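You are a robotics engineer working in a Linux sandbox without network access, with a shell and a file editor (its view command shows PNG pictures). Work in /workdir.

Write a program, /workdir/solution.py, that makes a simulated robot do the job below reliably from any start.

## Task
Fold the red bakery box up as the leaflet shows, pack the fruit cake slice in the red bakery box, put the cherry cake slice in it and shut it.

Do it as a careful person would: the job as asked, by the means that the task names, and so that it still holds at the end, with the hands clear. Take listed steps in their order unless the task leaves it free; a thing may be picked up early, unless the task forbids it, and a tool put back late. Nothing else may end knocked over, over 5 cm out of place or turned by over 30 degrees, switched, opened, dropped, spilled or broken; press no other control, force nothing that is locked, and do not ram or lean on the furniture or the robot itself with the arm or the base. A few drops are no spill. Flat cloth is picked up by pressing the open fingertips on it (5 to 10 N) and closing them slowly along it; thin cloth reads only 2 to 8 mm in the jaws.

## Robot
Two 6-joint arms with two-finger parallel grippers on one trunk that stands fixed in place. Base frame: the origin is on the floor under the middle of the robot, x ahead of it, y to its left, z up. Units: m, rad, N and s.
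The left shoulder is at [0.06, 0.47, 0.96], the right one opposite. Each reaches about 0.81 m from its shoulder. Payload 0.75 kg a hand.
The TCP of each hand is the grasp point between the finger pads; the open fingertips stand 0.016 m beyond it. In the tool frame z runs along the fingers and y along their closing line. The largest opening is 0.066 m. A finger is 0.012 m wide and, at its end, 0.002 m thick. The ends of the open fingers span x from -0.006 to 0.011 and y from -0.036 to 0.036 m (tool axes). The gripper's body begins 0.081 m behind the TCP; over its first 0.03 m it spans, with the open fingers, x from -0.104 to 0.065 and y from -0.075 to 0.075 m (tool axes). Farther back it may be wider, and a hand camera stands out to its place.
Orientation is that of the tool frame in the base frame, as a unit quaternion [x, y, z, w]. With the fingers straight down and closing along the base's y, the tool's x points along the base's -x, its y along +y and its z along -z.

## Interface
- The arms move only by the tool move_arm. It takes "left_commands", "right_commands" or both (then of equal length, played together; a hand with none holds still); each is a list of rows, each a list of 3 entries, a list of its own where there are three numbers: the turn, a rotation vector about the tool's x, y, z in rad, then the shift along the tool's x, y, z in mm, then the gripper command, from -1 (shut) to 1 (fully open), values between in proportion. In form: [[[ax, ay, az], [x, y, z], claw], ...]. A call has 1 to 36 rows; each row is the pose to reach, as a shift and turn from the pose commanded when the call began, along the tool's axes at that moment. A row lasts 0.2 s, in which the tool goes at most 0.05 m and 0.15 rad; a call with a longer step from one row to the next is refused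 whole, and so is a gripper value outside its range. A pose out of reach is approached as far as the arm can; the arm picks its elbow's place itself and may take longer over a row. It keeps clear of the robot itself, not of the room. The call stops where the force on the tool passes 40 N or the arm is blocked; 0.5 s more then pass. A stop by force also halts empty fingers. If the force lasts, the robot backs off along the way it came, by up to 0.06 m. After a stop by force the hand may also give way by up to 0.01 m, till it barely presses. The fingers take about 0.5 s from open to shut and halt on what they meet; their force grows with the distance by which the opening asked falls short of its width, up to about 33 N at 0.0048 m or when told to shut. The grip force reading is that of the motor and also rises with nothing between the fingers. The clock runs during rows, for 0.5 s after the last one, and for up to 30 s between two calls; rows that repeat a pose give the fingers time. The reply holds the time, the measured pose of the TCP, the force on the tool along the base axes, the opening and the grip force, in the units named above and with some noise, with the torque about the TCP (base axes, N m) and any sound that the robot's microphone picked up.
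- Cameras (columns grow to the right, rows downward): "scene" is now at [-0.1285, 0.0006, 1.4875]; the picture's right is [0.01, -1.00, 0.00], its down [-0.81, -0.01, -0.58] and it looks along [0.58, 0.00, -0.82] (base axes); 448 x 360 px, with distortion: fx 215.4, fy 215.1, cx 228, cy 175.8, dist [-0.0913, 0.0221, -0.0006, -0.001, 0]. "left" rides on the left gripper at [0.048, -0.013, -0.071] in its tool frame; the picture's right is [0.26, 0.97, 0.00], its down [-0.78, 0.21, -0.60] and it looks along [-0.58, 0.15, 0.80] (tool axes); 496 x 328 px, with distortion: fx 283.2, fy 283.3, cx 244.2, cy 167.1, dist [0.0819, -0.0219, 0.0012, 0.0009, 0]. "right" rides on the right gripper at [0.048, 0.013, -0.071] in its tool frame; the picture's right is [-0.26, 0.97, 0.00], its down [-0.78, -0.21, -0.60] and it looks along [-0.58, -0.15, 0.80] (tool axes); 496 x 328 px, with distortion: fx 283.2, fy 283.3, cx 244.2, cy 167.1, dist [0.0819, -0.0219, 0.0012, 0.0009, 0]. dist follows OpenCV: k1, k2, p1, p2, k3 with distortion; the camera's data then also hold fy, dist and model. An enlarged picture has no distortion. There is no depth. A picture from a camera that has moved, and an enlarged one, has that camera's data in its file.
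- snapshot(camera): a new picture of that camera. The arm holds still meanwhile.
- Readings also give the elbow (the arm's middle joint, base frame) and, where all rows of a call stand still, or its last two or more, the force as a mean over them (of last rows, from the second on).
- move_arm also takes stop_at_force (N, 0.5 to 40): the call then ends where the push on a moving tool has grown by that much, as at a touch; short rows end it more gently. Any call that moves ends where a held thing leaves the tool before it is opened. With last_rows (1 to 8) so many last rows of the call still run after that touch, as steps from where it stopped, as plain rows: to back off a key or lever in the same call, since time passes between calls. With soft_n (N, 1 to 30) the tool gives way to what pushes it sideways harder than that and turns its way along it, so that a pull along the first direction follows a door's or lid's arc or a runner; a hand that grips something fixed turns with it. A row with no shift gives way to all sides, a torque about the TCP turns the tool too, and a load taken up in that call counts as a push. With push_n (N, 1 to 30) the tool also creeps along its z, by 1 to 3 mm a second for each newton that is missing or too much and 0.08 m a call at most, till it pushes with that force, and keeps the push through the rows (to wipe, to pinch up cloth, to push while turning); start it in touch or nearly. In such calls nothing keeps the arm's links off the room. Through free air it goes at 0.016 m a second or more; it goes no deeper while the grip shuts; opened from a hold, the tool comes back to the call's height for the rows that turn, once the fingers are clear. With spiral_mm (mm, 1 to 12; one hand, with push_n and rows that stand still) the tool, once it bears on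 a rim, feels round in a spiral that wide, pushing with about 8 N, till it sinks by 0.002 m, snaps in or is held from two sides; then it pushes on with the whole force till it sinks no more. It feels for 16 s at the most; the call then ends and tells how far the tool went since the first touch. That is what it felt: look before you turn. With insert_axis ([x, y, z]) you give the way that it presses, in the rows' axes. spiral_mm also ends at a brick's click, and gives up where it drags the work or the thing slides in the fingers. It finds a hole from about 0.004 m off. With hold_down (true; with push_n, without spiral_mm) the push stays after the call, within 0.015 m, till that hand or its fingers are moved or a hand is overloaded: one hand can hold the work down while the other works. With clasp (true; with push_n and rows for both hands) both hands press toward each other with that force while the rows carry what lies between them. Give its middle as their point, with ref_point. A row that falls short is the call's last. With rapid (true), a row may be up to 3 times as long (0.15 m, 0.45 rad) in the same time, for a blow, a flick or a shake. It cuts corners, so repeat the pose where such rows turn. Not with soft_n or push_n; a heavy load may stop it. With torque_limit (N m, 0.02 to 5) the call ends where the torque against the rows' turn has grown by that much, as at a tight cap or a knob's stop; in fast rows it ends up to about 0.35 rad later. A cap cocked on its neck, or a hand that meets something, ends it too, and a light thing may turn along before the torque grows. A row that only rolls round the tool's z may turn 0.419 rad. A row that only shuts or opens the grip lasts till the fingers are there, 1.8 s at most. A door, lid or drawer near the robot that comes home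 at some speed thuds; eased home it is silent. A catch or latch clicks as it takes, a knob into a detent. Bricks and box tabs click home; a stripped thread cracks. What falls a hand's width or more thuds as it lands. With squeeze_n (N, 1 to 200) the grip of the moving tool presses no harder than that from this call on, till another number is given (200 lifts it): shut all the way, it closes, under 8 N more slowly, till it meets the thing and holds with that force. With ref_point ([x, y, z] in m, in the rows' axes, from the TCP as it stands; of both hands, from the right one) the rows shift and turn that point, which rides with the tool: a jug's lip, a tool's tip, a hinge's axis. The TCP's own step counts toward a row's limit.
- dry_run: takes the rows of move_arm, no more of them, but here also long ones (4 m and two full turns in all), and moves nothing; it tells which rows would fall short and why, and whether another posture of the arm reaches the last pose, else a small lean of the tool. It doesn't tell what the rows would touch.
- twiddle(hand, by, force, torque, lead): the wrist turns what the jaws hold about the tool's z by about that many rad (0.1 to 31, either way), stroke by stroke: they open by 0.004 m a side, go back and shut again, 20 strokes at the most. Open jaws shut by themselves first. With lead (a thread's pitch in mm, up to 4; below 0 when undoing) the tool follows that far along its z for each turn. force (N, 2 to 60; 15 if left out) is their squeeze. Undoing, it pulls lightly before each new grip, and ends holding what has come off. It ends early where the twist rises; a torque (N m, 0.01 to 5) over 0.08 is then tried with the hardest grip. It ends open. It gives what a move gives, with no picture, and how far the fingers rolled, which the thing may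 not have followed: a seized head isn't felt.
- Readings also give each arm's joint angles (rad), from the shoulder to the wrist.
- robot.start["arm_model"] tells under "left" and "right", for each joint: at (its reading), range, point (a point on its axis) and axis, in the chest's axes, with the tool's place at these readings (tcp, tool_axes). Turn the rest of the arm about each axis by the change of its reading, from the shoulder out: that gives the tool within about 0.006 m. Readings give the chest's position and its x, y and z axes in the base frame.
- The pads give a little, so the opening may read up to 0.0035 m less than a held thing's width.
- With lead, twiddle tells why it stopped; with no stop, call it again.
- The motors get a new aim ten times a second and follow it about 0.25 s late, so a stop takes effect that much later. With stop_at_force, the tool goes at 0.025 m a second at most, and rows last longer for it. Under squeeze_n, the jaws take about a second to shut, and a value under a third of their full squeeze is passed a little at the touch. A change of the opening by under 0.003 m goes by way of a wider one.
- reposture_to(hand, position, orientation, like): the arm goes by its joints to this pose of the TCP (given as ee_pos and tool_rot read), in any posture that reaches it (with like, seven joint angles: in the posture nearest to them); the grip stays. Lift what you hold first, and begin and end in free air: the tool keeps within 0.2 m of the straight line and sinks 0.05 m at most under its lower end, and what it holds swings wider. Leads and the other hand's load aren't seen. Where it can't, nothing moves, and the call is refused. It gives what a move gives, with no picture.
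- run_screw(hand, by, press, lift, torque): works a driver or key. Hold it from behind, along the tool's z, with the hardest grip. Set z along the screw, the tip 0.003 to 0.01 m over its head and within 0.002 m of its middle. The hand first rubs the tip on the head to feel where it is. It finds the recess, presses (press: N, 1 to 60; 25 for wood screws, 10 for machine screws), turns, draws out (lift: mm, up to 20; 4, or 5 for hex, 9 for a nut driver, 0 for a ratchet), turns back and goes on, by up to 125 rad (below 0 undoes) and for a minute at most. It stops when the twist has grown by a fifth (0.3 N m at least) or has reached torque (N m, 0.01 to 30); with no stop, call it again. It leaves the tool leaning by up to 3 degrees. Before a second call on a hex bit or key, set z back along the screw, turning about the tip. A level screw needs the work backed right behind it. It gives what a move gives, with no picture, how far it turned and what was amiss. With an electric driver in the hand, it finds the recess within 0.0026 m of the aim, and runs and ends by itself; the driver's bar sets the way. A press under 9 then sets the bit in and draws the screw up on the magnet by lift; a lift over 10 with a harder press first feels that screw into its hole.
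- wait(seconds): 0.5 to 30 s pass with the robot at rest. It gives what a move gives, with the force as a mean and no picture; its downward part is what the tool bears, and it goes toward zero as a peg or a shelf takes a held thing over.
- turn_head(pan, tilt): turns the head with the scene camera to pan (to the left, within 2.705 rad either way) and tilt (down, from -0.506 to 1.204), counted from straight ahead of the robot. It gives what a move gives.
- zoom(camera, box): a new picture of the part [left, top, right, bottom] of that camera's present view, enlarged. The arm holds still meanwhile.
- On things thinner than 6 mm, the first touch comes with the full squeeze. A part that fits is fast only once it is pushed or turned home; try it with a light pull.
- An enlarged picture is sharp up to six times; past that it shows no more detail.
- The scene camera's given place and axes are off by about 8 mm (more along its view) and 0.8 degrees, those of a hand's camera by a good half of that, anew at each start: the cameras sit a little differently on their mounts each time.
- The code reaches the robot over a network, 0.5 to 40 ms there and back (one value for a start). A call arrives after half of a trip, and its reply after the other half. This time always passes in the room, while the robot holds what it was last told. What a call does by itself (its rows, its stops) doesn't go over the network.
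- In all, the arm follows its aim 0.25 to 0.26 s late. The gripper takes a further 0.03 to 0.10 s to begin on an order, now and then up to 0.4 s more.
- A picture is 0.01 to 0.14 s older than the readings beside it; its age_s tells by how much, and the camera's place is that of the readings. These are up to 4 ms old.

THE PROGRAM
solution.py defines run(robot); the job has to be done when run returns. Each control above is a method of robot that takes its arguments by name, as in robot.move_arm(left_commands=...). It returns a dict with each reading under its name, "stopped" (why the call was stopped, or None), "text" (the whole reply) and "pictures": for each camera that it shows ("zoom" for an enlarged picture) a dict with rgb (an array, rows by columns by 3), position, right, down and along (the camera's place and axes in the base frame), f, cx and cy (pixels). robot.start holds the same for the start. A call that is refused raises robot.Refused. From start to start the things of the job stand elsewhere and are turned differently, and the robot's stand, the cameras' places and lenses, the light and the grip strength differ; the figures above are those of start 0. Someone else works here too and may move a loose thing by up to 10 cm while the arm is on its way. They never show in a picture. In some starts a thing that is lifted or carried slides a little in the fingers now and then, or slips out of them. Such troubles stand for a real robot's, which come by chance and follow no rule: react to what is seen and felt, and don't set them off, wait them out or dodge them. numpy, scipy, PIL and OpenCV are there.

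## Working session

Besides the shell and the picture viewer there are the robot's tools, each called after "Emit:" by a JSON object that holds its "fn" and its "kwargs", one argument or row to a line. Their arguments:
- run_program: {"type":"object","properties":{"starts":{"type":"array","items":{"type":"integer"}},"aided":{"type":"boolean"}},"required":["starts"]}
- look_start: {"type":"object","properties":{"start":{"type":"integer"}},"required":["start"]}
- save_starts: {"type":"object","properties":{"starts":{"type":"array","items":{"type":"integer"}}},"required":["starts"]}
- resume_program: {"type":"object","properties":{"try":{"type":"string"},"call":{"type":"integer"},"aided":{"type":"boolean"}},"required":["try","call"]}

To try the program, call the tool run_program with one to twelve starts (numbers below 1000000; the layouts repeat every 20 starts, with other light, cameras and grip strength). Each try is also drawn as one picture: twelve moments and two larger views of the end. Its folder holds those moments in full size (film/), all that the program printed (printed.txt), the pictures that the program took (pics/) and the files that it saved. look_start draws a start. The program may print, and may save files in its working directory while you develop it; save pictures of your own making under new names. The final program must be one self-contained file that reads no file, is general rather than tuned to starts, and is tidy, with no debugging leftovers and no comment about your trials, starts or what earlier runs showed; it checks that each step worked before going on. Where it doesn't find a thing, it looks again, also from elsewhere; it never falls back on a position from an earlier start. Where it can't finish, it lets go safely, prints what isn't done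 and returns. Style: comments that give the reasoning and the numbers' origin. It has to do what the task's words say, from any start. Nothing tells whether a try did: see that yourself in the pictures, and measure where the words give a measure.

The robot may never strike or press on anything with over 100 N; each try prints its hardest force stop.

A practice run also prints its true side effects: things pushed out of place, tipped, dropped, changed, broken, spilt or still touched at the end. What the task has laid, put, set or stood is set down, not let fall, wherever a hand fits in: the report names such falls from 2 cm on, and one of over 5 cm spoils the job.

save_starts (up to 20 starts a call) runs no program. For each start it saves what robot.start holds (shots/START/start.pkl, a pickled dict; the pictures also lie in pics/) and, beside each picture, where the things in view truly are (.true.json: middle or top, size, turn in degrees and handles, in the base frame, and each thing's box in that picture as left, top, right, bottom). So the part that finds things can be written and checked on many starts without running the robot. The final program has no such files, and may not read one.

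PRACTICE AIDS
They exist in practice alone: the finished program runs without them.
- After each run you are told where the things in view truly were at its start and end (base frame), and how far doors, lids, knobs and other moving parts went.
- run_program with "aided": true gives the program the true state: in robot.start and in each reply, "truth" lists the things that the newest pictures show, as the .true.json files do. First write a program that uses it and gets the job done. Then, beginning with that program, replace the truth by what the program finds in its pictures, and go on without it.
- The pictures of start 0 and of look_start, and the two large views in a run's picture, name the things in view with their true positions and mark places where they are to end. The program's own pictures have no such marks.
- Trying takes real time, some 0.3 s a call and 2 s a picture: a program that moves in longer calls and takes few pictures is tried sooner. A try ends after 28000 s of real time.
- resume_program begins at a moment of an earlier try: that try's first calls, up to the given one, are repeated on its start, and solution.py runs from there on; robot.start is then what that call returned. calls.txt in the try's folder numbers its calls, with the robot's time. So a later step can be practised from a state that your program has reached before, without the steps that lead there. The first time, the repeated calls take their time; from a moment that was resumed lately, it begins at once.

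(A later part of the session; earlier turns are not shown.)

```bash
cd /workdir; cat src/b_card.py src/d_world.py
```

```text
# ------------------------------------------------------------------------------------------------------ things

# Sizes measured in pictures of the things as they lie on the table.
CARD = 3.
BOARD, SLICE = (130, 190, 10), (100, 48, 20)

Panel = namedtuple('Panel', 'parent hinge axis outline')


def mirrored(points):
    return [(-x, y) for x, y in points]


def symmetric(points):
    return points + mirrored(points)[::-1]


def pair_of(name, parents, hinge, axis, outline):
    return {name + 'R': Panel(parents[0], hinge, axis, outline),
            name + 'L': Panel(parents[-1], (-hinge[0], hinge[1]), (axis[0], -axis[1]), mirrored(outline))}


# The flat blank. A crease's angle is 0 when flat and 90 in the finished box. The front wall is double: 'top' is
# the strip along its upper edge, and 'inner' the layer whose tabs click into the floor.
SIDES, FRONT_EARS, BACK_EARS, WINGS = [(n + 'R', n + 'L') for n in ('side', 'front ear', 'back ear', 'wing')]
PANELS = {
    'floor': Panel(None, (0, 0), (1, 0), symmetric([(76.5, -74), (76.5, 74)])),
    **pair_of('side', ['floor'], (76.5, 0), (0, -1), [(76.5, -70.7), (127.8, -70.7), (127.8, 70.7), (76.5, 70.7)]),
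    **pair_of('front ear', SIDES, (0, -70.7), (-1, 0),
              [(80, -70.7), (80, -130.3), (116.5, -130.3), (126.3, -111.5), (126.3, -70.7)]),
    **pair_of('back ear', SIDES, (0, 70.7), (1, 0),
              [(80, 70.7), (80, 129.3), (116.5, 129.3), (126.3, 110), (126.3, 70.7)]),
    'front': Panel('floor', (0, -74), (-1, 0), symmetric([(78, -74), (78, -125.2)])),
    'top': Panel('front', (0, -125.2), (-1, 0), symmetric([(74.5, -125.2), (74.5, -132)])),
    'inner': Panel('top', (0, -132), (-1, 0), symmetric([(74, -132), (71.3, -181.2)])),
    'back': Panel('floor', (0, 74), (1, 0), symmetric([(77.5, 74), (77.5, 125.2)])),
    'lid': Panel('back', (0, 125.2), (1, 0), symmetric([(72.5, 125.2), (72.5, 263.2)])),
    **pair_of('wing', ['lid'], (72, 0), (0, -1),
              [(72, 131.5), (80, 133.7), (88, 138.7), (96, 146.7), (104, 157), (116, 178), (116, 239.5), (72, 257)]),
    'flap': Panel('lid', (0, 263.2), (1, 0), symmetric([(68, 263.2), (56.5, 307)]))}
NAMES = list(PANELS)
CREASES = NAMES[1:]
RIMS = {name: half_planes(panel.outline) for name, panel in PANELS.items()}
FLAT = dict.fromkeys(CREASES, 0.)
FRONT_WALL = ('front', 'top', 'inner') + FRONT_EARS


def family(name):
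    """A panel and all that hangs on it."""
    return (name,) + tuple(m for child in CREASES if PANELS[child].parent == name for m in family(child))


def bent(angles, **new):
    """Angles with some changed. 'roll' stands for the two creases along the front wall's top, which bend as one."""
    if 'roll' in new:
        new['top'] = new['inner'] = new.pop('roll') / 2
    return {**angles, **new}


def angle_of(angles, name):
    return angles['top'] + angles['inner'] if name == 'roll' else angles[name]


def between_states(first, last, count):
    return [{k: first[k] + (last[k] - first[k]) * t for k in first} for t in np.linspace(0, 1, count)]


def exact_frames(angles):
    """For each panel the turn and shift that take the flat blank (z = 0 in mid card) into the box frame."""
    found = {'floor': (np.eye(3), UP * CARD / 2)}
    for name in CREASES:
        parent, hinge, axis, _ = PANELS[name]
        R, t = found[parent]
        Q = rx(rad(angles[name]) * axis[0]) if axis[0] else ry(rad(angles[name]) * axis[1])
        o = np.array([*hinge, 0.])
        found[name] = R @ Q, t + R @ (o - Q @ o)
    return found


@lru_cache(2000)
def kept_frames(values):
    return exact_frames(dict(zip(CREASES, values)))


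def frames(angles):
    return kept_frames(tuple(round(angles[name], 1) for name in CREASES))


def on_panel(angles, name, x, y, z=0.):
    R, t = frames(angles)[name]
    return R @ [x, y, z] + t


def inward(angles, name):
    """The way in which a panel moves as it is folded further."""
    return frames(angles)[name][0][:, 2]


def card_polygons(angles, names=NAMES):
    found = frames(angles)
    return [np.array(PANELS[n].outline) @ found[n][0][:, :2].T + found[n][1] for n in names]


def edge_samples():
    """Points every 4 mm along the blank's cut edges: panel, x, y and the outward direction."""
    rows = []
    for index, name in enumerate(CREASES, 1):
        corners = np.array(PANELS[name].outline)
        for a, b in zip(corners, np.roll(corners, -1, 0)):
            out = unit([b[1] - a[1], a[0] - b[0]])
            out *= np.sign(out @ (a - corners.mean(0)))
            count = max(1, int(norm(b - a) / 4))
            for p in a + np.outer((np.arange(count) + .5) / count, b - a):
                if any(outside(RIMS[other], p + out * .8) < .01 for other in NAMES if other != name):
                    continue
                if name != 'inner' or out[1] > -.9 or not 24 < abs(p[0]) < 61:
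                    rows.append([index, *p, *out])
                elif 27 < abs(p[0]) < 58:  # a tab
                    rows.append([index, *(p + out * 3), *out])
    for side in (1, -1):  # the slots in the floor
        for x in side * np.arange(27, 59, 4.):
            rows += [[0, x, -66.2, 0, -1], [0, x, -70.2, 0, 1]]
        rows += [[0, side * 24, -68.2, side, 0], [0, side * 60.5, -68.2, -side, 0]] * 2
    return np.array(rows)


EDGES = edge_samples()


def edge_points(angles, eye, rows=EDGES, face=None):
    """Edge samples in the box frame, on the face that is turned to the eye.

    Also gives their outward directions, their panels' normals and how squarely the eye looks on these."""
    found, index = exact_frames(angles), rows[:, 0].astype(int)
    R, t = [np.array([found[name][k] for name in NAMES])[index] for k in (0, 1)]
    points, normals = R[:, :, 0] * rows[:, 1:2] + R[:, :, 1] * rows[:, 2:3] + t, R[:, :, 2]
    facing = ((eye - points) * normals).sum(1) / norm(eye - points, axis=1)
    face = np.sign(facing) if face is None else face
    return (points + normals * face[:, None] * CARD / 2, R[:, :, 0] * rows[:, 3:4] + R[:, :, 1] * rows[:, 4:5],
            normals, facing)


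def outline(angles):
    return edge_points(angles, UP * 500)[0]


def hidden(angles, eye, points):
    """Which edge samples lie behind another panel."""
    behind = np.zeros(len(points), bool)
    for index, (name, (R, t)) in enumerate(exact_frames(angles).items()):
        e, q = (eye - t) @ R, (points - t) @ R
        s = e[2] / (e[2] - q[:, 2] + 1e-9)
        crossing = e + (q - e) * s[:, None]
        behind |= (EDGES[:, 0] != index) & (s > 0) & (q[:, 2] * e[2] < 0) & (outside(RIMS[name], crossing) < 1)
    return behind


# --------------------------------------------------------------------------------------------------- the filter

# The state: the box's pose, its creases, the scene camera's shift and turn, and for each arm its joints' offsets
# (6), a shift and turn of the whole (6), the joints' give under load (4) and a shift and turn that fade as the arm
# moves on (6). The spreads follow the stated errors: 8 mm and 0.8 degrees, and some mm and 2 to 6 degrees.
BOX, ANGLES, SCENE = slice(0, 3), slice(3, 17), slice(17, 23)
ARM = {'left': slice(23, 45), 'right': slice(45, 67)}
ARM_SPREAD = np.r_[.015, .02, .025, [.045] * 3, 9, 9, 7, [.008] * 3, .002, .004, .02, .02, [1.5] * 3, [.009] * 3]
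SPREAD = np.r_[18, 18, .06, [.3] * 14, [7] * 3, [.011] * 3, ARM_SPREAD, ARM_SPREAD]


class World:
    """A Kalman filter for where the box, its panels, the fingertips and the cameras truly are."""

    def __init__(self):
        self.x, self.P, self.mount = np.zeros(len(SPREAD)), np.diag(SPREAD ** 2), {}

    @property
    def pose(self):
        return self.x[BOX].copy()

    def box(self, x=None):
        x = self.x if x is None else x
        return rz(x[2]), np.r_[x[:2] / 1000, TABLE]

    def angles(self, x=None):
        return dict(zip(CREASES, (self.x if x is None else x)[ANGLES].tolist()))

    def expect(self, angles, spread):
        for name, angle in angles.items():
            i = ANGLES.start + CREASES.index(name)
            self.P[i, :] = self.P[:, i] = 0
            self.x[i], self.P[i, i] = angle, spread ** 2

    def box_may_have_moved(self, mm):
        self.P[BOX, BOX] += np.diag([mm, mm, mm / 160]) ** 2

    def arm_moved(self, hand, way):
        i, kept = np.arange(ARM[hand].stop - 6, ARM[hand].stop), np.exp(-way / 1.5)
        self.x[i] *= kept
        self.P[i, :] *= kept
        self.P[:, i] *= kept
        self.P[i, i] += (1 - kept ** 2) * ARM_SPREAD[-6:] ** 2

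    def tcp(self, hand, q, x=None):
        """The true pose of the TCP at these joint readings."""
        a = (self.x if x is None else x)[ARM[hand]]
        load = gravity(hand, q)[1:5] - [5, 3, 0, 0]  # counted from a middling posture
        p, R = forward(hand, q + a[:6] + np.r_[0, a[12:16] * load, 0])
        return p + (a[6:9] + a[16:19]) / 1000, rotation(a[9:12] + a[19:22]) @ R

    def tips(self, hand, q):
        """The true pose of the fingertips in the box frame."""
        (p, R), (Rb, origin) = self.tcp(hand, q), self.box()
        return Rb.T @ ((p - origin) * 1000 + R @ TIP), Rb.T @ R

    def rough_joints(self, hand, p, R):
        """Joint readings for any number of fingertip poses in the box frame, without the give under load."""
        a, (Rb, origin) = self.x[ARM[hand]], self.box()
        p = origin + ((p - R @ TIP) @ Rb.T - a[6:9] - a[16:19]) / 1000
        return inverse(hand, p, rotation(-a[9:12] - a[19:22]) @ Rb @ R) - a[:6]

    def joints(self, hand, p, R, near):
        """The joint readings at which the fingertips truly have this pose in the box frame."""
        q, (Rb, origin) = self.rough_joints(hand, p, R), self.box()
        q = q if np.abs(q - near).max() < 1.5 else near
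        p, R, lever = origin + Rb @ (p - R @ TIP) / 1000, Rb @ R, np.array([1, 1, 1, .2, .2, .2])
        for _ in range(8):
            at, turned = self.tcp(hand, q)
            error = np.r_[p - at, rotvec(R @ turned.T)] * lever
            if np.abs(error).max() < 1e-4:
                break
            J = jacobian(hand, q) * lever[:, None]
            q = q + np.clip(np.linalg.solve(J.T @ J + 1e-6 * np.eye(6), J.T @ error), -.3, .3)
        if np.abs(error).max() > 2e-3 or (q < Q_LOW + .02).any() or (q > Q_HIGH - .02).any() or q[2] < .3:
            raise Stuck(f'the {hand} hand does not reach')
        return q

    def camera(self, name, picture, q=None, x=None):
        """A picture's camera with its true place and axes in the base frame."""
        if name == 'scene':
            error = (self.x if x is None else x)[SCENE]
            return nudged(picture, error[:3] / 1000, error[3:])
        p, R = self.tcp(name, q, x)
        return carried({**picture, **self.mount[name]}, R, p + R @ self.mount[name]['position'] / 1000)

    def camera_in_box(self, name, picture, q=None, x=None):
        return seen_from(self.camera(name, picture, q, x), *self.box(x))

    def derivatives(self, function, *parts):
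        """The derivatives of a function of the state by the parts of the state that it depends on."""
        now, steps = function(self.x), np.diag(.01 * np.sqrt(np.diag(self.P)))
        H = np.zeros((len(now), len(self.x)))
        for j in np.r_[parts]:
            H[:, j] = (function(self.x + steps[j]) - now) / steps[j, j]
        return H

    def felt(self, hand, q, point, z):
        """Takes in that a point of the tool touches something z over the table, unless that is hard to believe."""
        def height(x):
            p, R = self.tcp(hand, q, x)
            return (p[2:] - TABLE) * 1000 + R[2] @ point

        H, error = self.derivatives(height, ARM[hand])[0], z - height(self.x)[0]
        variance = H @ self.P @ H + .7 ** 2
        if abs(error) < 3 * np.sqrt(variance) + 2:
            gain = self.P @ H / variance
            self.x, self.P = self.x + gain * error, self.P - np.outer(gain, gain) * variance

    def fit(self, name, picture, q, reach=8):
        """Takes in the card's edges in a picture, looking at least `reach` pixels from where they are due."""
        r, g, b = smooth(picture['rgb'], .7).transpose(2, 0, 1)
        redness, robot = r - (g + b) / 2, robot_mask(picture['rgb'])
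        first = self.camera_in_box(name, picture, q)

        def shown(x):  # all that one picture can tell: the camera's pose in the box frame, and the creases
            camera = self.camera_in_box(name, picture, q, x)
            return np.r_[camera['position'], 100 * rotvec(axes_of(camera) @ axes_of(first).T), x[ANGLES]]

        H = self.derivatives(shown, BOX, SCENE if name == 'scene' else ARM[name])
        H[6:, ANGLES] = np.eye(len(CREASES))
        root = np.linalg.cholesky(H @ self.P @ H.T + 1e-6 * np.eye(len(H)))
        gain, z = self.P @ H.T @ np.linalg.inv(root).T, np.zeros(len(H))
        # The less sure the camera's pose, the farther the edges may be from their places.
        drift = root[:3] / norm(first['position']) + np.cross(root[3:6].T / 100, first['along']).T
        reach = int(np.clip(1.5 * first['f'] * norm(axes_of(first)[:, :2].T @ drift) + 4, reach, 35))
        for pixels in [reach] + [n for n in (25, 15, 8, 5, 3, 3) if n < reach]:
            x = self.x + gain @ z
            camera = self.camera_in_box(name, picture, q, x)
            i, found, across, face = find_card_edges(camera, self.angles(x), redness, robot, pixels)
            if len(i) < 8:
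                return

            def misses(d):
                moved, angles = nudged(camera, d[:3], d[3:6] / 100), dict(zip(CREASES, x[ANGLES] + d[6:]))
                points = edge_points(angles, moved['position'], EDGES[i], face)[0]
                return ((project(moved, points) - found) * across).sum(1)

            residuals = misses(np.zeros(len(z)))
            J = np.column_stack([(misses(e * .02) - residuals) / .02 for e in np.eye(len(z))]) @ root
            # Neighbouring samples share their errors, so each counts a quarter.
            step, information = robust_step(J, residuals, z, np.maximum(.8, pixels / 2 * .8 ** np.arange(8)), .25)
            z = z + step
        self.x = self.x + gain @ z
        self.P = self.P - gain @ (np.eye(len(z)) - np.linalg.inv(information)) @ gain.T
```

```bash
cd /workdir; cat src/c_vision.py
```

```text
# ---------------------------------------------------------------------------------------------------- pictures

# A camera is the robot's own record of a picture, with its place and axes in whatever frame is in use.
AXES = ('right', 'down', 'along')


def axes_of(camera):
    return np.column_stack([camera[k] for k in AXES])


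def carried(camera, R, position):
    return {**camera, 'position': position, **dict(zip(AXES, (R @ axes_of(camera)).T))}


def nudged(camera, shift, turn):
    return carried(camera, rotation(turn), camera['position'] + shift)


def seen_from(camera, R, origin):
    """A camera given in the base frame (m), in the frame with these axes and origin (mm)."""
    return carried(camera, R.T, R.T @ (camera['position'] - origin) * 1000)


def project(camera, points):
    x, y, z = np.moveaxis((np.asarray(points, float) - camera['position']) @ axes_of(camera), -1, 0)
    x, y = x / z, y / z
    if 'dist' in camera:
        k1, k2, p1, p2, _ = camera['dist']
        r = np.minimum(x * x + y * y, 2.5)
        k = 1 + k1 * r + k2 * r * r
        x, y = x * k + 2 * p1 * x * y + p2 * (r + 2 * x * x), y * k + p1 * (r + 2 * y * y) + 2 * p2 * x * y
    return np.stack([camera['cx'] + camera['f'] * x, camera['cy'] + camera.get('fy', camera['f']) * y], -1)


def edge_normals(camera, points, tangents, outward):
    """Where points of edges show, and the outward direction across each edge there."""
    at = project(camera, points)
    t = project(camera, points + tangents * .4) - at
    n = t[..., ::-1] * [1, -1] / (norm(t, axis=-1, keepdims=True) + 1e-9)
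    return at, n * np.sign((n * (project(camera, points + outward * .4) - at)).sum(-1, keepdims=True))


def sample(image, at, border=None):
    at = at.astype(np.float32)
    mode = {'borderMode': cv2.BORDER_REPLICATE} if border is None else {'borderValue': border}
    return cv2.remap(image, at[..., 0], at[..., 1], cv2.INTER_LINEAR, **mode)


def smooth(rgb, sigma):
    return cv2.GaussianBlur(rgb.astype(np.float32), (0, 0), sigma)


def robot_mask(rgb):
    """The robot is dark grey: under half as bright as the table or the card, and not red like card in shadow."""
    f = smooth(rgb, 1)
    dark = (f.max(2) < .5 * np.percentile(f.max(2), 85)) & (f[..., 0] < 1.5 * f[..., 1] + 8)
    solid = cv2.morphologyEx(dark.astype(np.uint8), cv2.MORPH_OPEN, np.ones((7, 7), np.uint8))
    return cv2.dilate(solid, np.ones((9, 9), np.uint8)).astype(np.float32)


def steepest(gradient, peaks, offsets):
    """The middle of each gradient peak, to a fraction of a pixel."""
    weights = np.maximum(gradient, 0) ** 2 * (np.abs(np.arange(len(offsets)) - peaks[:, None]) <= 4)
    return (weights * offsets).sum(1) / (weights.sum(1) + 1e-9)


def robust_step(J, residuals, state, scales, trust):
    """A least-squares step that lets go of outliers. `state` is in units of its own standard deviations."""
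    step = np.zeros(len(state))
    for scale in scales:
        weights = trust / (1 + ((residuals + J @ step) / scale) ** 2) ** 2 / scale ** 2
        information = J.T @ (J * weights[:, None]) + np.eye(len(state))
        step = -np.linalg.solve(information, J.T @ (weights * residuals) + state)
    return step, information


def find_card_edges(camera, angles, redness, robot, reach):
    """Looks across each visible edge of the model for the place where the red falls off."""
    eye = camera['position']
    points, outward, normals, facing = edge_points(angles, eye)
    at, across = edge_normals(camera, points, np.cross(normals, outward), outward)
    inside = ((at > 2) & (at < np.array(redness.shape[::-1]) - 3)).all(1) & ((points - eye) @ camera['along'] > 25)
    i = np.flatnonzero(inside & (np.abs(facing) > .15) & ~hidden(angles, eye, points))
    if not len(i):
        return i, at[i], across[i], facing[i]
    offsets = np.arange(-reach - 2, reach + 2.01, .5)
    lines = at[i, None] + across[i, None] * offsets[:, None]
    profile, covered, offsets = sample(redness, lines), sample(robot, lines, 1), offsets[3:-3]
    level, inner = np.percentile(profile.max(1), 70), profile[:, :-6]
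    drop = (inner - profile[:, 6:]) / (np.abs(inner + .25 * level) + 1e-6)
    drop *= (covered[:, :-6] + covered[:, 6:] < .5) & (inner > .3 * level)
    peaks = np.argmax(np.minimum(drop, .6) * (1 - .4 * np.abs(offsets) / reach), 1)
    found = at[i] + across[i] * steepest(profile[:, 2:-4] - profile[:, 4:-2], peaks, offsets)[:, None]
    good = drop[np.arange(len(i)), peaks] > .25
    return i[good], found[good], across[i][good], np.sign(facing[i][good])


def fit_mount(camera, width):
    """Corrects a hand camera's place in the tool frame by the edges of the fingers, which it always sees."""
    rows = []
    for side in (1, -1):
        y = width / 2 - .1
        for u in np.linspace(2, 30, 12):
            rows.append([(8.25 + .2 * u, side * (y + 1.9 + .42 * u), 15.9 - u), (.2, side * .42, -1), (1, 0, .3)])
            rows.append([(-1.65 - .35 * u, side * (y + .1 * u), 15.9 - u), (-.35, side * .1, -1), (0, -side, 0)])
        rows += [[(x, side * y, 15.9), (1, 0, 0), (0, -side, 0)] for x in np.linspace(.3, 6.3, 6)]
    points, tangents, outward = np.array(rows).transpose(1, 0, 2)
    light = np.log(smooth(camera['rgb'].max(2), .7) + 15)

    def corrected(x):  # the mounts are off by some 4 mm and 0.3 degrees
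        return nudged(camera, x[:3] * 4, x[3:] * .005)

    x = np.zeros(6)
    for reach in (40, 25, 15, 8, 4, 3, 3):
        at, across = edge_normals(corrected(x), points, tangents, outward)
        offsets = np.arange(-reach, reach + .01, .5)
        profile = sample(light, at[:, None] + across[:, None] * offsets[:, None])
        rise = profile[:, 2:] - profile[:, :-2]
        residuals = -steepest(np.exp(profile[:, 2:]) - np.exp(profile[:, :-2]), rise.argmax(1), offsets[1:-1])
        usable = (rise.max(1) > .1) & (at[:, 0] > 5) & (at < np.array(light.shape[::-1]) - 6).all(1)
        J = np.column_stack([((project(corrected(x + e * .02), points) - at) * across).sum(1) / .02 for e in np.eye(6)])
        x = x + robust_step(J, residuals, x, np.maximum(.6, reach / 2 * .75 ** np.arange(8)), usable)[0]
    return {k: corrected(x)[k] for k in ('position',) + AXES}


class Silhouette:
    """Rates crease angles by how well the card's outline covers the red in a picture.

    Unlike the fit of edges this needs no good first guess."""

    def __init__(self, camera, angles, creases):
        rgb, self.eye, self.axes = camera['rgb'], camera['position'], axes_of(camera)
        self.f, self.centre = camera['f'] / 2, np.array([camera['cx'], camera['cy']]) / 2
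        r, g, b = smooth(rgb, .7).transpose(2, 0, 1)
        red = (r > 1.4 * g) & (g - b < .2 * (r - b))  # wood and cake have more green than blue
        evidence = ((2 * red - 1) * (1 - robot_mask(rgb))).astype(np.float32)
        grid = np.stack(np.meshgrid(np.arange(rgb.shape[1] // 2), np.arange(rgb.shape[0] // 2)), -1)
        rays = np.dstack([(grid - self.centre) / self.f, np.ones(grid.shape[:2])])
        self.evidence = sample(evidence, project(camera, self.eye + rays @ self.axes.T), 0)
        self.moving = [n for n in NAMES if any(n in family('top' if c == 'roll' else c) for c in creases)]
        self.evidence[self.cover(angles, [n for n in NAMES if n not in self.moving])] = 0
        distance = norm(np.vstack(card_polygons(angles, self.moving)).mean(0) - self.eye)
        self.evidence *= (distance / self.f) ** 2

    def cover(self, angles, names):
        mask = np.zeros(self.evidence.shape, np.uint8)
        for polygon in card_polygons(angles, names):
            p = (polygon - self.eye) @ self.axes
            ahead = p[:, 2] > 20
            if not ahead.all():  # only the part in front of the camera is drawn
                cut = ahead != np.roll(ahead, -1)
                a, b = p[cut], np.roll(p, -1, 0)[cut]
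                p = np.vstack([p[ahead], a + (b - a) * (20 - a[:, 2:]) / (b - a)[:, 2:]])
            if len(p):
                fill_hull(mask, p[:, :2] / p[:, 2:] * self.f + self.centre)
        return mask > 0

    def score(self, angles):
        """The red less the other colours under the moving panels, in square mm."""
        return float(self.evidence[self.cover(angles, self.moving)].sum())


def fill_hull(mask, pixels):
    cv2.fillConvexPoly(mask, cv2.convexHull(np.round(pixels * 16).astype(np.int32)), 1, shift=4)


# How far each crease can stand open or overbent when it is left alone.
ANGLE_RANGE = {'roll': 184, 'flap': 120, 'wingR': 120, 'wingL': 120}


def best_angles(silhouettes, expected, creases):
    """The angles of these creases that fit the pictures best, and the function that rates any others."""
    def score(angles):
        return sum(s.score(angles) for s in silhouettes)

    def merit(angles):  # where the pictures don't tell, a slight bias keeps an angle at what was expected
        return score(angles) - 4 * sum(abs(angle_of(angles, c) - angle_of(expected, c)) for c in creases)

    best = expected
    # Creases in a row can make up for each other, so neighbours are searched together: widely, then finely.
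    groups = list(zip(creases, creases[1:])) or [creases]
    for wide, group in product((True, False), groups):
        ticks = [np.arange(0, ANGLE_RANGE.get(c, 96) + 1, 8) if wide else angle_of(best, c) + np.arange(-6, 7, 2)
                 for c in group]
        best = max([best] + [bent(best, **dict(zip(group, values))) for values in product(*ticks)], key=merit)
    return best, score


class TopView:
    """A picture redrawn as seen from above, true to scale at one height, with its colours sorted.

    Columns run along the base's x and rows along its y. Colours are taken relative to the grey table, which
    removes exposure and colour cast. `hue` is about 0.06 on the card, 0.33 on the fruit cake, 0.54 on the board
    and 0.8 on the cherry cake."""

    def __init__(self, camera, low, high, scale, z=0.):
        self.low, self.scale, self.z = np.array(low, float), scale, z
        self.eye = (camera['position'] - UP * TABLE) * 1000
        self.xy = np.stack(np.meshgrid(*[np.arange(a, b, scale) for a, b in zip(low, high)]), -1)
        points = np.dstack([self.xy / 1000, np.full(self.xy.shape[:2], TABLE + z / 1000)])
        rgb = sample(smooth(camera['rgb'], .6), project(camera, points), 0) + 1
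        x_at_trunk = self.eye[0] + (self.xy[..., 0] - self.eye[0]) * (self.eye[2] - TRUNK_Z) / (self.eye[2] - z)
        rgb[(x_at_trunk < TRUNK_X + 6) | ((points - camera['position']) @ camera['along'] < .02)] = 1
        top = rgb.max(2)
        grey = (top < 1.35 * rgb.min(2)) & (top > 15)
        if not grey.any():
            raise Stuck('the table is not in view')
        self.rgb = rgb / np.median(rgb[grey & (top > .7 * np.percentile(top[grey], 75))], 0)
        r, g, b = self.rgb.transpose(2, 0, 1)
        self.level = self.rgb.max(2)
        self.tint = 1 - self.rgb.min(2) / self.level
        self.hue = (g - b) / np.maximum(r - b, .02)
        self.red = (self.tint > .33) & (self.hue < .24) & (r > g) & (self.level > .25)
        self.dark = (self.level < .62) & (self.tint < .25)

    def pixels(self, points):
        spread = (self.eye[2] - self.z) / (self.eye[2] - points[:, 2:])
        return (self.eye[:2] + (points[:, :2] - self.eye[:2]) * spread - self.low) / self.scale

    def cover(self, shapes, pose):
        mask = np.zeros(self.red.shape, np.uint8)
        for points in shapes:
            fill_hull(mask, self.pixels(placed(points, pose)))
        return mask > 0

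    def grown(self, mask, *steps):
        """A mask grown (or, below 0, shrunk) by these distances in turn."""
        for mm in steps:
            disc = cv2.getStructuringElement(cv2.MORPH_ELLIPSE, (2 * round(abs(mm) / self.scale) + 1,) * 2)
            mask = (cv2.dilate if mm > 0 else cv2.erode)(mask.astype(np.uint8), disc) > 0
        return mask

    def match(self, evidence, shapes, near):
        """The place where convex shapes, turned as in `near`, cover most evidence and have least around them."""
        corners = [self.pixels(placed(points, near)) for points in shapes]
        margin = 12 / self.scale + 2
        low = np.floor(np.vstack(corners).min(0) - margin)
        w, h = (np.vstack(corners).max(0) - low + margin + 1).astype(int)
        template = np.zeros((h, w), np.uint8)
        for pixels in corners:
            fill_hull(template, pixels - low)
        ring = self.grown(template, 12) & (template == 0)
        weights = (template - ring * min(1.5, template.sum() / ring.sum())).astype(np.float32)
        padded = np.pad(evidence.astype(np.float32), [(h // 2,) * 2, (w // 2,) * 2])
        _, score, _, (i, j) = cv2.minMaxLoc(cv2.matchTemplate(padded, weights, cv2.TM_CCORR))
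        shrink = (self.eye[2] - np.vstack(shapes)[:, 2].mean()) / (self.eye[2] - self.z)
        pose = np.r_[near[:2] + ([i - w // 2, j - h // 2] - low) * self.scale * shrink, near[2]]
        under = padded[j:j + h, i:i + w][template > 0]
        return score, pose, (under > 0).mean(), (under < 0).mean()

    def search(self, evidence, shapes, near, span, step):
        """The best pose within `span` degrees of `near`, and the shares of it that are borne out and belied."""
        for turns in (np.arange(-span, span + 1, step), np.linspace(-.7, .7, 7) * step):
            _, near, seen, belied = max((self.match(evidence, shapes, near + UP * turn) for turn in rad(turns)),
                                        key=lambda found: found[0])
        return near, seen, belied

    def find_box(self, angles, near, span):
        return self.search(self.red * 1. - (~self.red & ~self.dark), card_polygons(angles), near, span, 6)

    def find_board(self):
        warm, grey = (self.tint > .25) & (self.hue > .24), (self.tint < .15) & ~self.dark
        return self.search(warm * 1. - grey, [cuboid(BOARD)], np.r_[self.xy.mean((0, 1)), 0], 90, 10)

    def cake(self, kind):
        """1 where the colour is that of this slice, -1 where it is not, and 0 on raisins, icing and the robot."""
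        if kind == 'fruit':
            own = (self.tint > .3) & (self.hue > .18) & (self.hue < .44) & (self.level < 1)
        else:
            own = (self.tint > .28) & (self.hue > .64) & (self.level > .85)
        return own * 1. - (~own & ~self.dark & (self.level > .5))

    def hull(self, mask):
        return half_planes(cv2.approxPolyDP(cv2.convexHull(self.xy[mask].astype(np.float32)), 3, True)[:, 0])

    def find_table(self, known):
        """The table's outline: the grey patch that the known things lie on, without its narrow outgrowths."""
        grey = (self.tint < .15) & (self.level > .72) | self.grown(known, 8) & ~self.dark
        return self.hull(part_with(self.grown(grey, -32, 32), known))

    def find_leaflet(self, known):
        """The ground that the leaflet hides, found by the red pictures on it; None if it is not in view."""
        printed = self.grown(self.red & ~self.grown(known, 14), -4, 4)
        if printed.sum() * self.scale ** 2 < 800:
            return None
        white = (self.level > 1.22) & (self.tint < .3) | (self.rgb[..., 2] > 1.08 * self.rgb[..., 0]) & (self.level > 1)
        paper = self.grown(white, -4, 4) & ~self.grown(known, 8)
        return self.hull(part_with(self.grown(printed, 70), printed) & (paper | self.grown(printed, 25)))


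def part_with(mask, seed):
    """The connected part of a mask that holds most of the seed."""
    if not (seed & mask).any():
        raise Stuck('the table is not in view')
    labels = cv2.connectedComponents(mask.astype(np.uint8))[1]
    return labels == np.bincount(labels[seed & mask]).argmax()


def fit_slice(camera, pose, z):
    """Sharpens the pose of a slice that lies at height z by the change of colour across its edges.

    The camera is in the base frame (m). Gives the pose and the mean contrast along the two long top edges."""
    camera = seen_from(camera, rz(pose[2]), np.r_[pose[:2] / 1000, TABLE + z / 1000])
    colour, robot, half = np.log(smooth(camera['rgb'], .8) + 25), robot_mask(camera['rgb']), np.array(SLICE) / 2
    rows = []
    for axis, side in product((1, 0), (1, -1)):
        out, along = np.eye(3)[axis] * side, np.eye(3)[1 - axis]
        ticks = np.linspace(-.9, .9, 16 if axis else 8) * half[1 - axis]
        for height in [SLICE[2]] + [0] * int(camera['position'] @ out > half[axis] + 25):
            rows += [(out * half[axis] + along * t + UP * height, along, out) for t in ticks]
    points, tangents, outward = np.array(rows).transpose(1, 0, 2)
    across = edge_normals(camera, points, tangents, outward)[1] * 1.5
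    shifts = np.array(list(product(range(-14, 15, 2), range(-14, 15), rad(np.arange(-7.5, 8, 1.5)))))
    at = project(camera, np.array([placed(points, shift) for shift in shifts]))
    change = (sample(colour, at + across) - sample(colour, at - across)) * (sample(robot, at, 1) < .5)[..., None]
    # Averaging along stretches of four points cancels raisins and grain; the cap keeps one edge from ruling.
    contrast = np.minimum(norm(change.reshape(len(shifts), -1, 4, 3).mean(2), axis=2), .35)
    best = np.argmax(contrast.sum(1) - .002 * (shifts[:, :2] ** 2).sum(1))
    long_top = ((points[:, 2] > 0) & (outward[:, 1] != 0))[::4]
    return np.r_[placed(shifts[best], pose)[:2], pose[2] + shifts[best, 2]], contrast[best, long_top].mean()
```

```bash
cd /workdir; cat src/e_planner.py src/f_rig.py
```

```text
# ------------------------------------------------------------------------------------------------- the planner

# A waypoint in the box frame: fingertip pose, gripper command, the creases' angles at that moment, what the fingers
# may touch, the force to press with, and how far the box has been carried along.
Way = namedtuple('Way', 'p R claw angles touch force carried', defaults=((), ZERO, None))
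# Something to keep clear of: its outline, its height, and how far it draws back per mm of height.
Block = namedtuple('Block', 'planes top lean')


class Paths:
    """A family of hand paths (cost, waypoints) that would all do one job, stacked for testing them at once."""

    def __init__(self, paths):
        groups = {}
        for path in paths:
            groups.setdefault(len(path[1]), []).append(path)
        self.groups = [(group, np.array([[w.p for w in ways] for _, ways in group]),
                        np.array([[w.R for w in ways] for _, ways in group])) for group in groups.values()]


class Option:
    """A path that one arm reaches."""

    def __init__(self, cost, hand, ways, joints, rough):
        self.cost, self.hand, self.ways, self.joints, self.rough = cost, hand, ways, joints, rough
        self.spheres, self.gap = None, np.inf


def apart(first, second):
    return (cdist(first[:, :3], second[:, :3]) - first[:, 3:] - second[:, 3]).min()


def crowding(gap):
    return .12 * np.maximum(0, 25 - gap)


class Planner:
    """Chooses among paths and finds ways through free air. A cost of 1 is about 30 degrees of needless lean."""

    def __init__(self, world):
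        self.world, self.blocks, self.table, self.failed = world, {}, None, []

    def spheres(self, hand, q, claw, pose=None):
        """Hand and forearm as spheres in the box frame."""
        (p, R), (Rb, origin) = pose or self.world.tips(hand, q), self.world.box()
        shape = hand_spheres(round(opening(claw)))
        elbow = Rb.T @ (SHOULDER[hand] + rz(q[0]) @ ry(q[1]) @ UPPER_ARM - origin) * 1000
        wrist = p - R[:, 2] * (WRIST_TO_TCP * 1000 + TIP[2])
        forearm = np.c_[wrist + np.outer(np.linspace(.1, 1, 8), elbow - wrist), np.full(8, 30.)]
        return np.vstack([np.c_[shape[:, :3] @ R.T + p, shape[:, 3]], forearm])

    def distance(self, name, points):
        planes, top, lean = self.blocks[name]
        out, over = outside(planes, points) + lean * points[:, 2], points[:, 2] - top
        return np.hypot(np.maximum(out, 0), np.maximum(over, 0)) + np.minimum(np.maximum(out, over), 0)

    def room(self, pose, rim):
        """The clearance of the card's rim with the box at a pose. A flat lid may slide in under the trunk's top."""
        points = placed(rim, pose)
        return min([self.distance(name, points).min() for name in self.blocks]
                   + [points[points[:, 2] > 60, 0].min(initial=999) - TRUNK_X - 15, -outside(self.table, pose) - 70])

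    def gaps(self, spheres, angles, touch=(), carried_to=None):
        """An arm's clearance from each thing. The fingers are allowed a little closer than the rest."""
        n, centres, r = FINGER_SPHERES, spheres[:, :3], spheres[:, 3]
        base, low = placed(centres, self.world.pose), centres[:, 2] - r
        trunk = np.hypot(np.maximum(base[:, 0] - TRUNK_X, 0), np.maximum(base[:, 2] - TRUNK_Z, 0)) - r
        found = {'trunk': trunk.min() - 12, 'table': low[n:].min()}
        if 'table' not in touch:
            found['table'] = min(found['table'], low[:n].min() + 6)
        elif centres[:n, 2].min() < 10:
            found['table edge'] = -outside(self.table, base[:n][centres[:n, 2] < 10]).max() - 5
        for name in self.blocks:
            found[name] = (self.distance(name, base) - r)[n if name in touch else 0:].min()
        if carried_to is not None:
            centres = (centres - [*carried_to[:2], 0]) @ rz(carried_to[2])
        for name, (R, t) in frames(angles).items():
            if R[2, 2] < .9999 or t[2] > 2:  # a panel that lies flat counts as table
                local = (centres - t) @ R
                gap = np.hypot(np.maximum(outside(RIMS[name], local), 0), local[:, 2]) - CARD / 2 - r
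                found[name] = gap[n:].min() if name in touch else min(gap[n:].min(), gap[:n].min() + 3)
        return found

    def options(self, hands, paths, sight=1.):
        """The paths that an arm reaches, the best first. `sight` is the worth of having the card in view."""
        found, rim = [], outline(self.world.angles())[::4]
        # A margin from the stops, from the stretched elbow and from the straight wrist, where the arm is unsteady.
        low = np.maximum(Q_LOW + .12, [-9, -9, .5, -2.3, .25, -9])
        high = np.minimum(Q_HIGH - .12, [9, 9, 9, 2.3, 9, 9])
        for (group, P, R), hand in product((paths if isinstance(paths, Paths) else Paths(paths)).groups, hands):
            Q, mount = self.world.rough_joints(hand, P, R), self.world.mount[hand]
            reached = ((Q > low) & (Q < high)).all((1, 2)) & (np.abs(np.diff(Q, axis=1)).max((1, 2)) < 2.2)
            costs = (np.array([cost for cost, _ in group]) + 4 * np.maximum(0, .85 - Q[..., 2].min(1))
                     + 3 * np.maximum(0, .6 - Q[..., 4].min(1)) + np.abs(Q[..., 3::2]).max(1) @ [.3, .12])
            for tried in self.failed:  # what has just failed gives way to something a little different
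                if tried.hand == hand:
                    costs += .35 * ((norm(P[:, 1] - tried.ways[1].p, axis=1) < 12)
                                    & (norm(R[:, 1] - tried.ways[1].R, axis=(1, 2)) < .15))
            for i in np.flatnonzero(reached):
                if sight:
                    x, y, z = (((rim - P[i, 1]) @ R[i, 1] + TIP - mount['position']) @ axes_of(mount)).T
                    seen = (z > 30) & (np.abs(x) < .8 * z) & (y > -.55 * z) & (y < .25 * z)
                    costs[i] += 2 * sight * np.exp(-np.minimum(1, 150 / z[seen]).sum() / 10)
                rough = ROUGH_HAND[:, :3] @ R[i].transpose(0, 2, 1) + P[i][:, None]
                found.append(Option(costs[i], hand, group[i][1], Q[i], rough))
        return sorted(found, key=lambda option: option.cost)

    def clear(self, option):
        """Whether an option keeps clear of the room and the box. A narrow passage adds to its cost."""
        if option.spheres is None:
            option.spheres = []
            for way, q in zip(option.ways[::-1], option.joints[::-1]):
                spheres = self.spheres(option.hand, q, way.claw, (way.p, way.R))
                option.spheres.insert(0, spheres)
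                option.gap = min(option.gap, *self.gaps(spheres, way.angles, way.touch, way.carried).values())
                if option.gap < 3:
                    break
            option.cost += .25 * max(0, 14 - option.gap)
        return option.gap >= 3

    def best(self, options):
        found = min(islice(filter(self.clear, options), 12), key=lambda option: option.cost, default=None)
        if found is None:
            raise Stuck('no hand reaches')
        return found

    def pair(self, firsts, seconds, together=False, least=8., upto=None):
        """The best two options of different hands that keep clear of each other, and their cost.

        The second stands at its last waypoint while the first passes its waypoints (`upto` so many), unless they
        move together."""
        best, limit, radii = None, 7., ROUGH_HAND[:, 3:] + ROUGH_HAND[:, 3]
        for hand in HANDS:
            others = [b for b in seconds if b.hand != hand]
            if not others:
                continue
            rough = np.array([b.rough if together else b.rough[-1:] for b in others])
            costs = np.array([b.cost for b in others])
            for a in firsts:
                if a.hand != hand or a.cost + costs.min() > limit or not self.clear(a):
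                    continue
                near = np.flatnonzero(a.cost + costs < limit)
                if not len(near):
                    continue
                gaps = np.min([cdist(rough[near, k * together].reshape(-1, 3), at).reshape(-1, *radii.shape) - radii
                               for k, at in enumerate(a.rough[:upto])], axis=(0, 2, 3))
                bounds, tries = np.where(gaps > least + 6, a.cost + costs[near] + crowding(gaps - 8), np.inf), 0
                for j in np.argsort(bounds):
                    b = others[near[j]]
                    if bounds[j] >= limit or tries > 12:
                        break
                    if not self.clear(b):
                        costs[near[j]] = np.inf
                        continue
                    tries += 1
                    gap = min(map(apart, a.spheres[:upto], b.spheres if together else repeat(b.spheres[-1])))
                    cost = a.cost + b.cost + crowding(gap)
                    if gap >= least and cost < limit:
                        best, limit = (a, b), cost - .1
        if best is None:
            raise Stuck('no room for both hands')
        return limit, best

    def route(self, hand, start, goal, claws, other):
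        """Joint angles from start to goal that keep clear of the room, the box and the other arm, or None."""
        angles = self.world.angles()

        def raised(q, height):
            p, R = forward(hand, q)
            new = inverse(hand, p + UP * height, R)
            fine = np.abs(new - q).max() < .9 and new[2] > .45 and new[4] > .2 and (np.abs(new) < Q_HIGH - .05)[3:].all()
            return new if fine else q - [0, height / .45, 0, 0, 0, 0]

        def backed(q):
            p, R = forward(hand, q)
            new = inverse(hand, p - R[:, 2] * .04, R)
            return new if np.abs(new - q).max() < .6 else q

        def gap(q, claw):
            spheres = self.spheres(hand, q, claw)
            return min(apart(spheres, other) - 5, *self.gaps(spheres, angles).values())

        if apart(self.spheres(hand, goal, claws[1]), other) < 6:
            return None
        first, last = gap(start, claws[0]), gap(goal, claws[1])
        detours = ([[], [raised(goal, .06)]] + [[raised(start, h), raised(goal, h)] for h in (.06, .12, .2)]
                   + [[raised(start, h), PARKED[hand] - [0, lift, 0, 0, 0, 0], raised(goal, h)]
                      for lift in (0, .3) for h in (.08, .2)]
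                   + [[backed(start), raised(backed(start), h), raised(backed(goal), h), backed(goal)]
                      for h in (.06, .15)])
        for margin, detour in product((20, 8, 0), detours):
            line = joint_line(hand, [start] + detour + [goal])
            # Near its ends the way can be no wider than it is there. The jaws take four rows to move.
            if all(gap(q, claw) > min(margin, first - 2 + 4 * i, last - 2 + 4 * (len(line) - i))
                   for i, q in enumerate(line[:-1], 1) for claw in set(claws[i > 4:])):
                return line
        return None


def joint_line(hand, corners):
    """Straight lines in joint space, in steps that fit a row."""
    line = []
    for a, b in zip(corners, corners[1:]):
        (p0, R0), (p1, R1) = forward(hand, a), forward(hand, b)
        count = int(max(norm(p1 - p0) / .04, norm(rotvec(R1 @ R0.T)) / .135, np.abs(b - a).max() / .15)) + 1
        line += list(np.linspace(a, b, count + 1)[1:])
    return line


# ----------------------------------------------------------------------------------------------- moving, looking

def blend(first, second, t):
    """A pose between two poses."""
    return first[0] + (second[0] - first[0]) * t, rotation(rotvec(second[1] @ first[1].T) * t) @ first[1]


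def spans(first, second, shift, turn):
    return max(norm(second[0] - first[0]) / shift, norm(rotvec(second[1] @ first[1].T)) / turn)


class Rig:
    """Moves the fingertips to true poses in the box frame, making up for the arms' errors, sag and friction."""

    def __init__(self, robot):
        self.robot, self.reply, self.world = robot, robot.start, World()
        self.planner = Planner(self.world)
        self.scene = {k: v for k, v in robot.start['pictures']['scene'].items() if k != 'rgb'}
        self.q = {h: self.read_joints(h) for h in HANDS}
        self.aim = dict(self.q)  # the joint readings last aimed at
        self.command = {h: forward(h, q - sag_and_friction(h, q)[0]) for h, q in self.q.items()}
        self.heading = {h: np.zeros(6) for h in HANDS}  # the way each joint last turned, from -1 to 1
        self.goal = {}  # the pose in the box frame last aimed at, while it holds
        self.claw, self.force = dict.fromkeys(HANDS, 1.), dict.fromkeys(HANDS, ZERO)
        self.clicks = 0

    def read_joints(self, hand):
        """The joint readings, sharpened by the tool's pose, which is given to more digits."""
        q = np.delete(self.reply[hand + '_joint angles'], 2) * SIGNS[hand]
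        (p, R), (p0, R0), J = read_pose(self.reply, hand), forward(hand, q), jacobian(hand, q)
        weighted = J.T * np.repeat([.0002, .002], 3) ** -2.
        return q + np.linalg.solve(weighted @ J + np.eye(6) / .001 ** 2, weighted @ np.r_[p - p0, rotvec(R @ R0.T)])

    def take(self, reply):
        self.reply = reply
        self.clicks += sum(line.count('click') for line in reply['text'].split('\n') if line.startswith('heard'))
        for hand in HANDS:
            q = self.read_joints(hand)
            self.world.arm_moved(hand, norm(q - self.q[hand]))
            self.q[hand] = q

    def tips(self, hand):
        return self.world.tips(hand, self.q[hand])

    def width(self, hand):
        return self.reply[hand + '_grip_width'] * 1000

    def borne(self, hand):
        """The force with which the tool presses down."""
        return self.reply[hand + '_ft_force'][2]

    def wait(self, seconds):
        self.take(self.robot.wait(seconds=seconds))

    def move(self, **arguments):
        self.take(self.robot.move_arm(**arguments))
        if self.reply['stopped'] or 'out of reach' in self.reply['text']:
            reason = self.reply['stopped'] or 'a pose was out of reach'
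            for hand in HANDS:
                self.restate(hand)
            raise Stuck(reason)

    def restate(self, hand):
        """Rows count from the commanded pose, which a stop changes: this makes it a known one again."""
        q = self.q[hand]
        p, R = forward(hand, q - sag_and_friction(hand, q)[0])
        try:
            self.take(self.robot.reposture_to(hand=hand, position=p.tolist(),
                                              orientation=Rotation.from_matrix(R).as_quat().tolist(),
                                              like=np.insert(q * SIGNS[hand], 2, 0).tolist()))
        except self.robot.Refused:
            p, R = read_pose(self.reply, hand)
        self.command[hand], self.aim[hand], self.heading[hand], self.force[hand] = (p, R), q, np.zeros(6), ZERO
        self.goal.pop(hand, None)

    def commanded(self, hand, q, force, shoulder):
        """The pose to command so that the joints come to read q while the tool presses with this force."""
        give = jacobian(hand, q)[:3].T @ self.world.box()[0] @ force / STIFFNESS
        if shoulder > 0:
            give[1] = max(give[1], 0)
        q = q + give
        self.heading[hand] = np.clip(self.heading[hand] + (q - self.aim[hand]) / .002, -1, 1)
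        if shoulder:
            self.heading[hand][1:3] = shoulder, 0
        self.aim[hand], self.force[hand] = q, force
        sag, friction = sag_and_friction(hand, q)
        return forward(hand, q - sag + friction * self.heading[hand])

    def play(self, paths, shoulder=0):
        """Plays lists of (joints, claw, force) for one hand or both."""
        rows, last = {h: [] for h in paths}, dict(self.command)
        for i in range(max(map(len, paths.values()))):
            steps = {h: path[min(i, len(path) - 1)] for h, path in paths.items()}
            poses = {h: self.commanded(h, q, force, shoulder) for h, (q, _, force) in steps.items()}
            count = int(max(spans(last[h], poses[h], .048, .145) for h in paths)) + 1  # within a row's limits
            for h in paths:
                rows[h] += [(*blend(last[h], poses[h], (k + 1) / count), steps[h][1]) for k in range(count)]
            last = poses
        for i in range(0, max(map(len, rows.values())), 36):
            arguments = {}
            for h in rows:
                (p0, R0), part = self.command[h], rows[h][i:i + 36]
                arguments[h + '_commands'] = [[rotvec(R0.T @ R).tolist(), (R0.T @ (p - p0) * 1000).tolist(),
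                                               float(np.clip(claw, -1, 1))] for p, R, claw in part]
                self.command[h], self.claw[h] = part[-1][:2], part[-1][2]
            self.move(**arguments)

    def follow(self, ways, shift=20., turn=.13):
        """Straight lines through each hand's waypoints; two hands pass theirs together."""
        at = {h: Way(*(self.goal.get(h) or self.tips(h)), self.claw[h], None, force=self.force[h]) for h in ways}
        q, paths = dict(self.q), {h: [] for h in ways}
        for step in zip(*ways.values()):
            to = dict(zip(ways, step))
            count = int(max(max(spans(at[h], to[h], shift, turn), norm(to[h].force - at[h].force) / 8) for h in ways))
            for h, t in product(ways, np.linspace(0, 1, count + 2)[1:]):
                a, b = at[h], to[h]
                q[h] = self.world.joints(h, *blend(a, b, t), q[h])
                paths[h].append((q[h], a.claw + (b.claw - a.claw) * t, a.force + (b.force - a.force) * t))
            at = to
        self.goal.update({h: at[h][:2] for h in ways})
        self.play(paths)

    def do(self, option, first, last, **pace):
        self.follow({option.hand: option.ways[first:last]}, **pace)

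    def creep(self, hand, start, steps, shoulder):
        """Small steps (shift, force, claw) from the joints `start`, for working within a millimetre of the table.

        A joint that turns back jumps by its friction, so the elbow stays still, the shoulder only bears down (1)
        or rises (-1), and the base joint and the wrist do the rest."""
        def tip(q):
            p, R = forward(hand, q)
            return p + R @ TIP / 1000

        free, axes_used = np.array([1, shoulder < 0, 0, .3, 1, 0]), 2 + (shoulder < 0)
        q, path = start + [0, .004 * (shoulder > 0), 0, 0, 0, 0], []
        origin = tip(q)
        for shift, force, claw in steps:
            for _ in range(3):
                axes, points = chain(hand, q)[2:]
                error = origin + self.world.box()[0] @ shift / 1000 - tip(q)
                J = np.cross(axes, tip(q) - points).T * free
                q = q + free * (np.linalg.pinv(J[:axes_used]) @ error[:axes_used])
            path.append((q, claw, force))
        self.goal.pop(hand, None)
        self.play({hand: path}, shoulder)

    def grip(self, hand, claw, **limits):
        self.claw[hand] = claw
        self.move(**{hand + '_commands': [[[0, 0, 0], [0, 0, 0], float(claw)]]}, **limits)

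    def travel(self, goals):
        """Through free air to each hand's (joints, claw): at once if the arms keep apart, else one by one."""
        planner, orders = self.planner, [list(goals.items()), list(goals.items())[::-1]]
        # Where each hand is in the other's way, one is parked first.
        orders += [[(order[1][0], (PARKED[order[1][0]], order[1][1][1]))] + order for order in orders if len(order) == 2]
        for order in orders:
            at, legs = {h: (self.aim[h], self.claw[h]) for h in HANDS}, []
            for h, (q, claw) in order:
                line = planner.route(h, at[h][0], q, (at[h][1], claw), planner.spheres(OTHER[h], *at[OTHER[h]]))
                if line is None:
                    break
                legs.append({h: [(x, claw, ZERO) for x in line]})
                at[h] = q, claw
            else:
                break
        else:
            raise Stuck('no free way for the arms')
        if len(legs) == 2:
            both = {**legs[0], **legs[1]}
            if all(apart(*[planner.spheres(h, *path[min(i, len(path) - 1)][:2]) for h, path in both.items()]) > 20
                   for i in range(max(map(len, both.values())))):
                legs = [both]
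        for leg in legs:
            for h in leg:
                self.goal.pop(h, None)
            self.play(leg)

    def ready(self, *options, parked=()):
        """Brings hands to the first waypoints of their options, and parks others."""
        goals = {o.hand: (self.world.joints(o.hand, *o.ways[0][:2], o.joints[0]), o.ways[0].claw) for o in options}
        goals.update({h: (PARKED[h], 1.) for h in parked if np.abs(self.aim[h] - PARKED[h]).max() > .02})
        if goals:
            self.travel(goals)

    def touched(self, hand, z, width=0.):
        """Tells the filter that the lower fingertip rests on something z over the table."""
        corners = SHUT_FINGERS[:8] + np.outer(np.repeat([1, -1], 4), [0, width / 2, 0])
        self.world.felt(hand, self.q[hand], TIP + corners[np.argmin(corners @ self.tips(hand)[1][2])], z)

    def snapshot(self, name):
        return self.robot.snapshot(camera=name)['pictures'][name]

    def zoom(self, xy, half):
        """An enlarged picture of the scene, `half` pixels to either side of a place on the table."""
        size = np.array([half, .8 * half])
        middle = project(self.world.camera('scene', self.scene), np.r_[xy / 1000, TABLE + .02])
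        middle = np.clip(middle, size, [447, 359] - size)
        box = np.r_[middle - size, middle + size].astype(int).tolist()
        return self.robot.zoom(camera='scene', box=box)['pictures']['zoom']

    def picture(self, name, half=70):
        """A picture of the box, and the joints it was taken at."""
        if name == 'scene':
            return name, self.zoom(placed(np.array([0, 50, 0]), self.world.pose)[:2], half), None
        return name, self.snapshot(name), self.q[name]

    def look(self, *names):
        for name in names:
            self.world.fit(*self.picture(name))

    def calibrate(self, hand, picture):
        p, R = read_pose(self.reply, hand)
        self.world.mount[hand] = fit_mount(seen_from(picture, R, p), self.width(hand))
```

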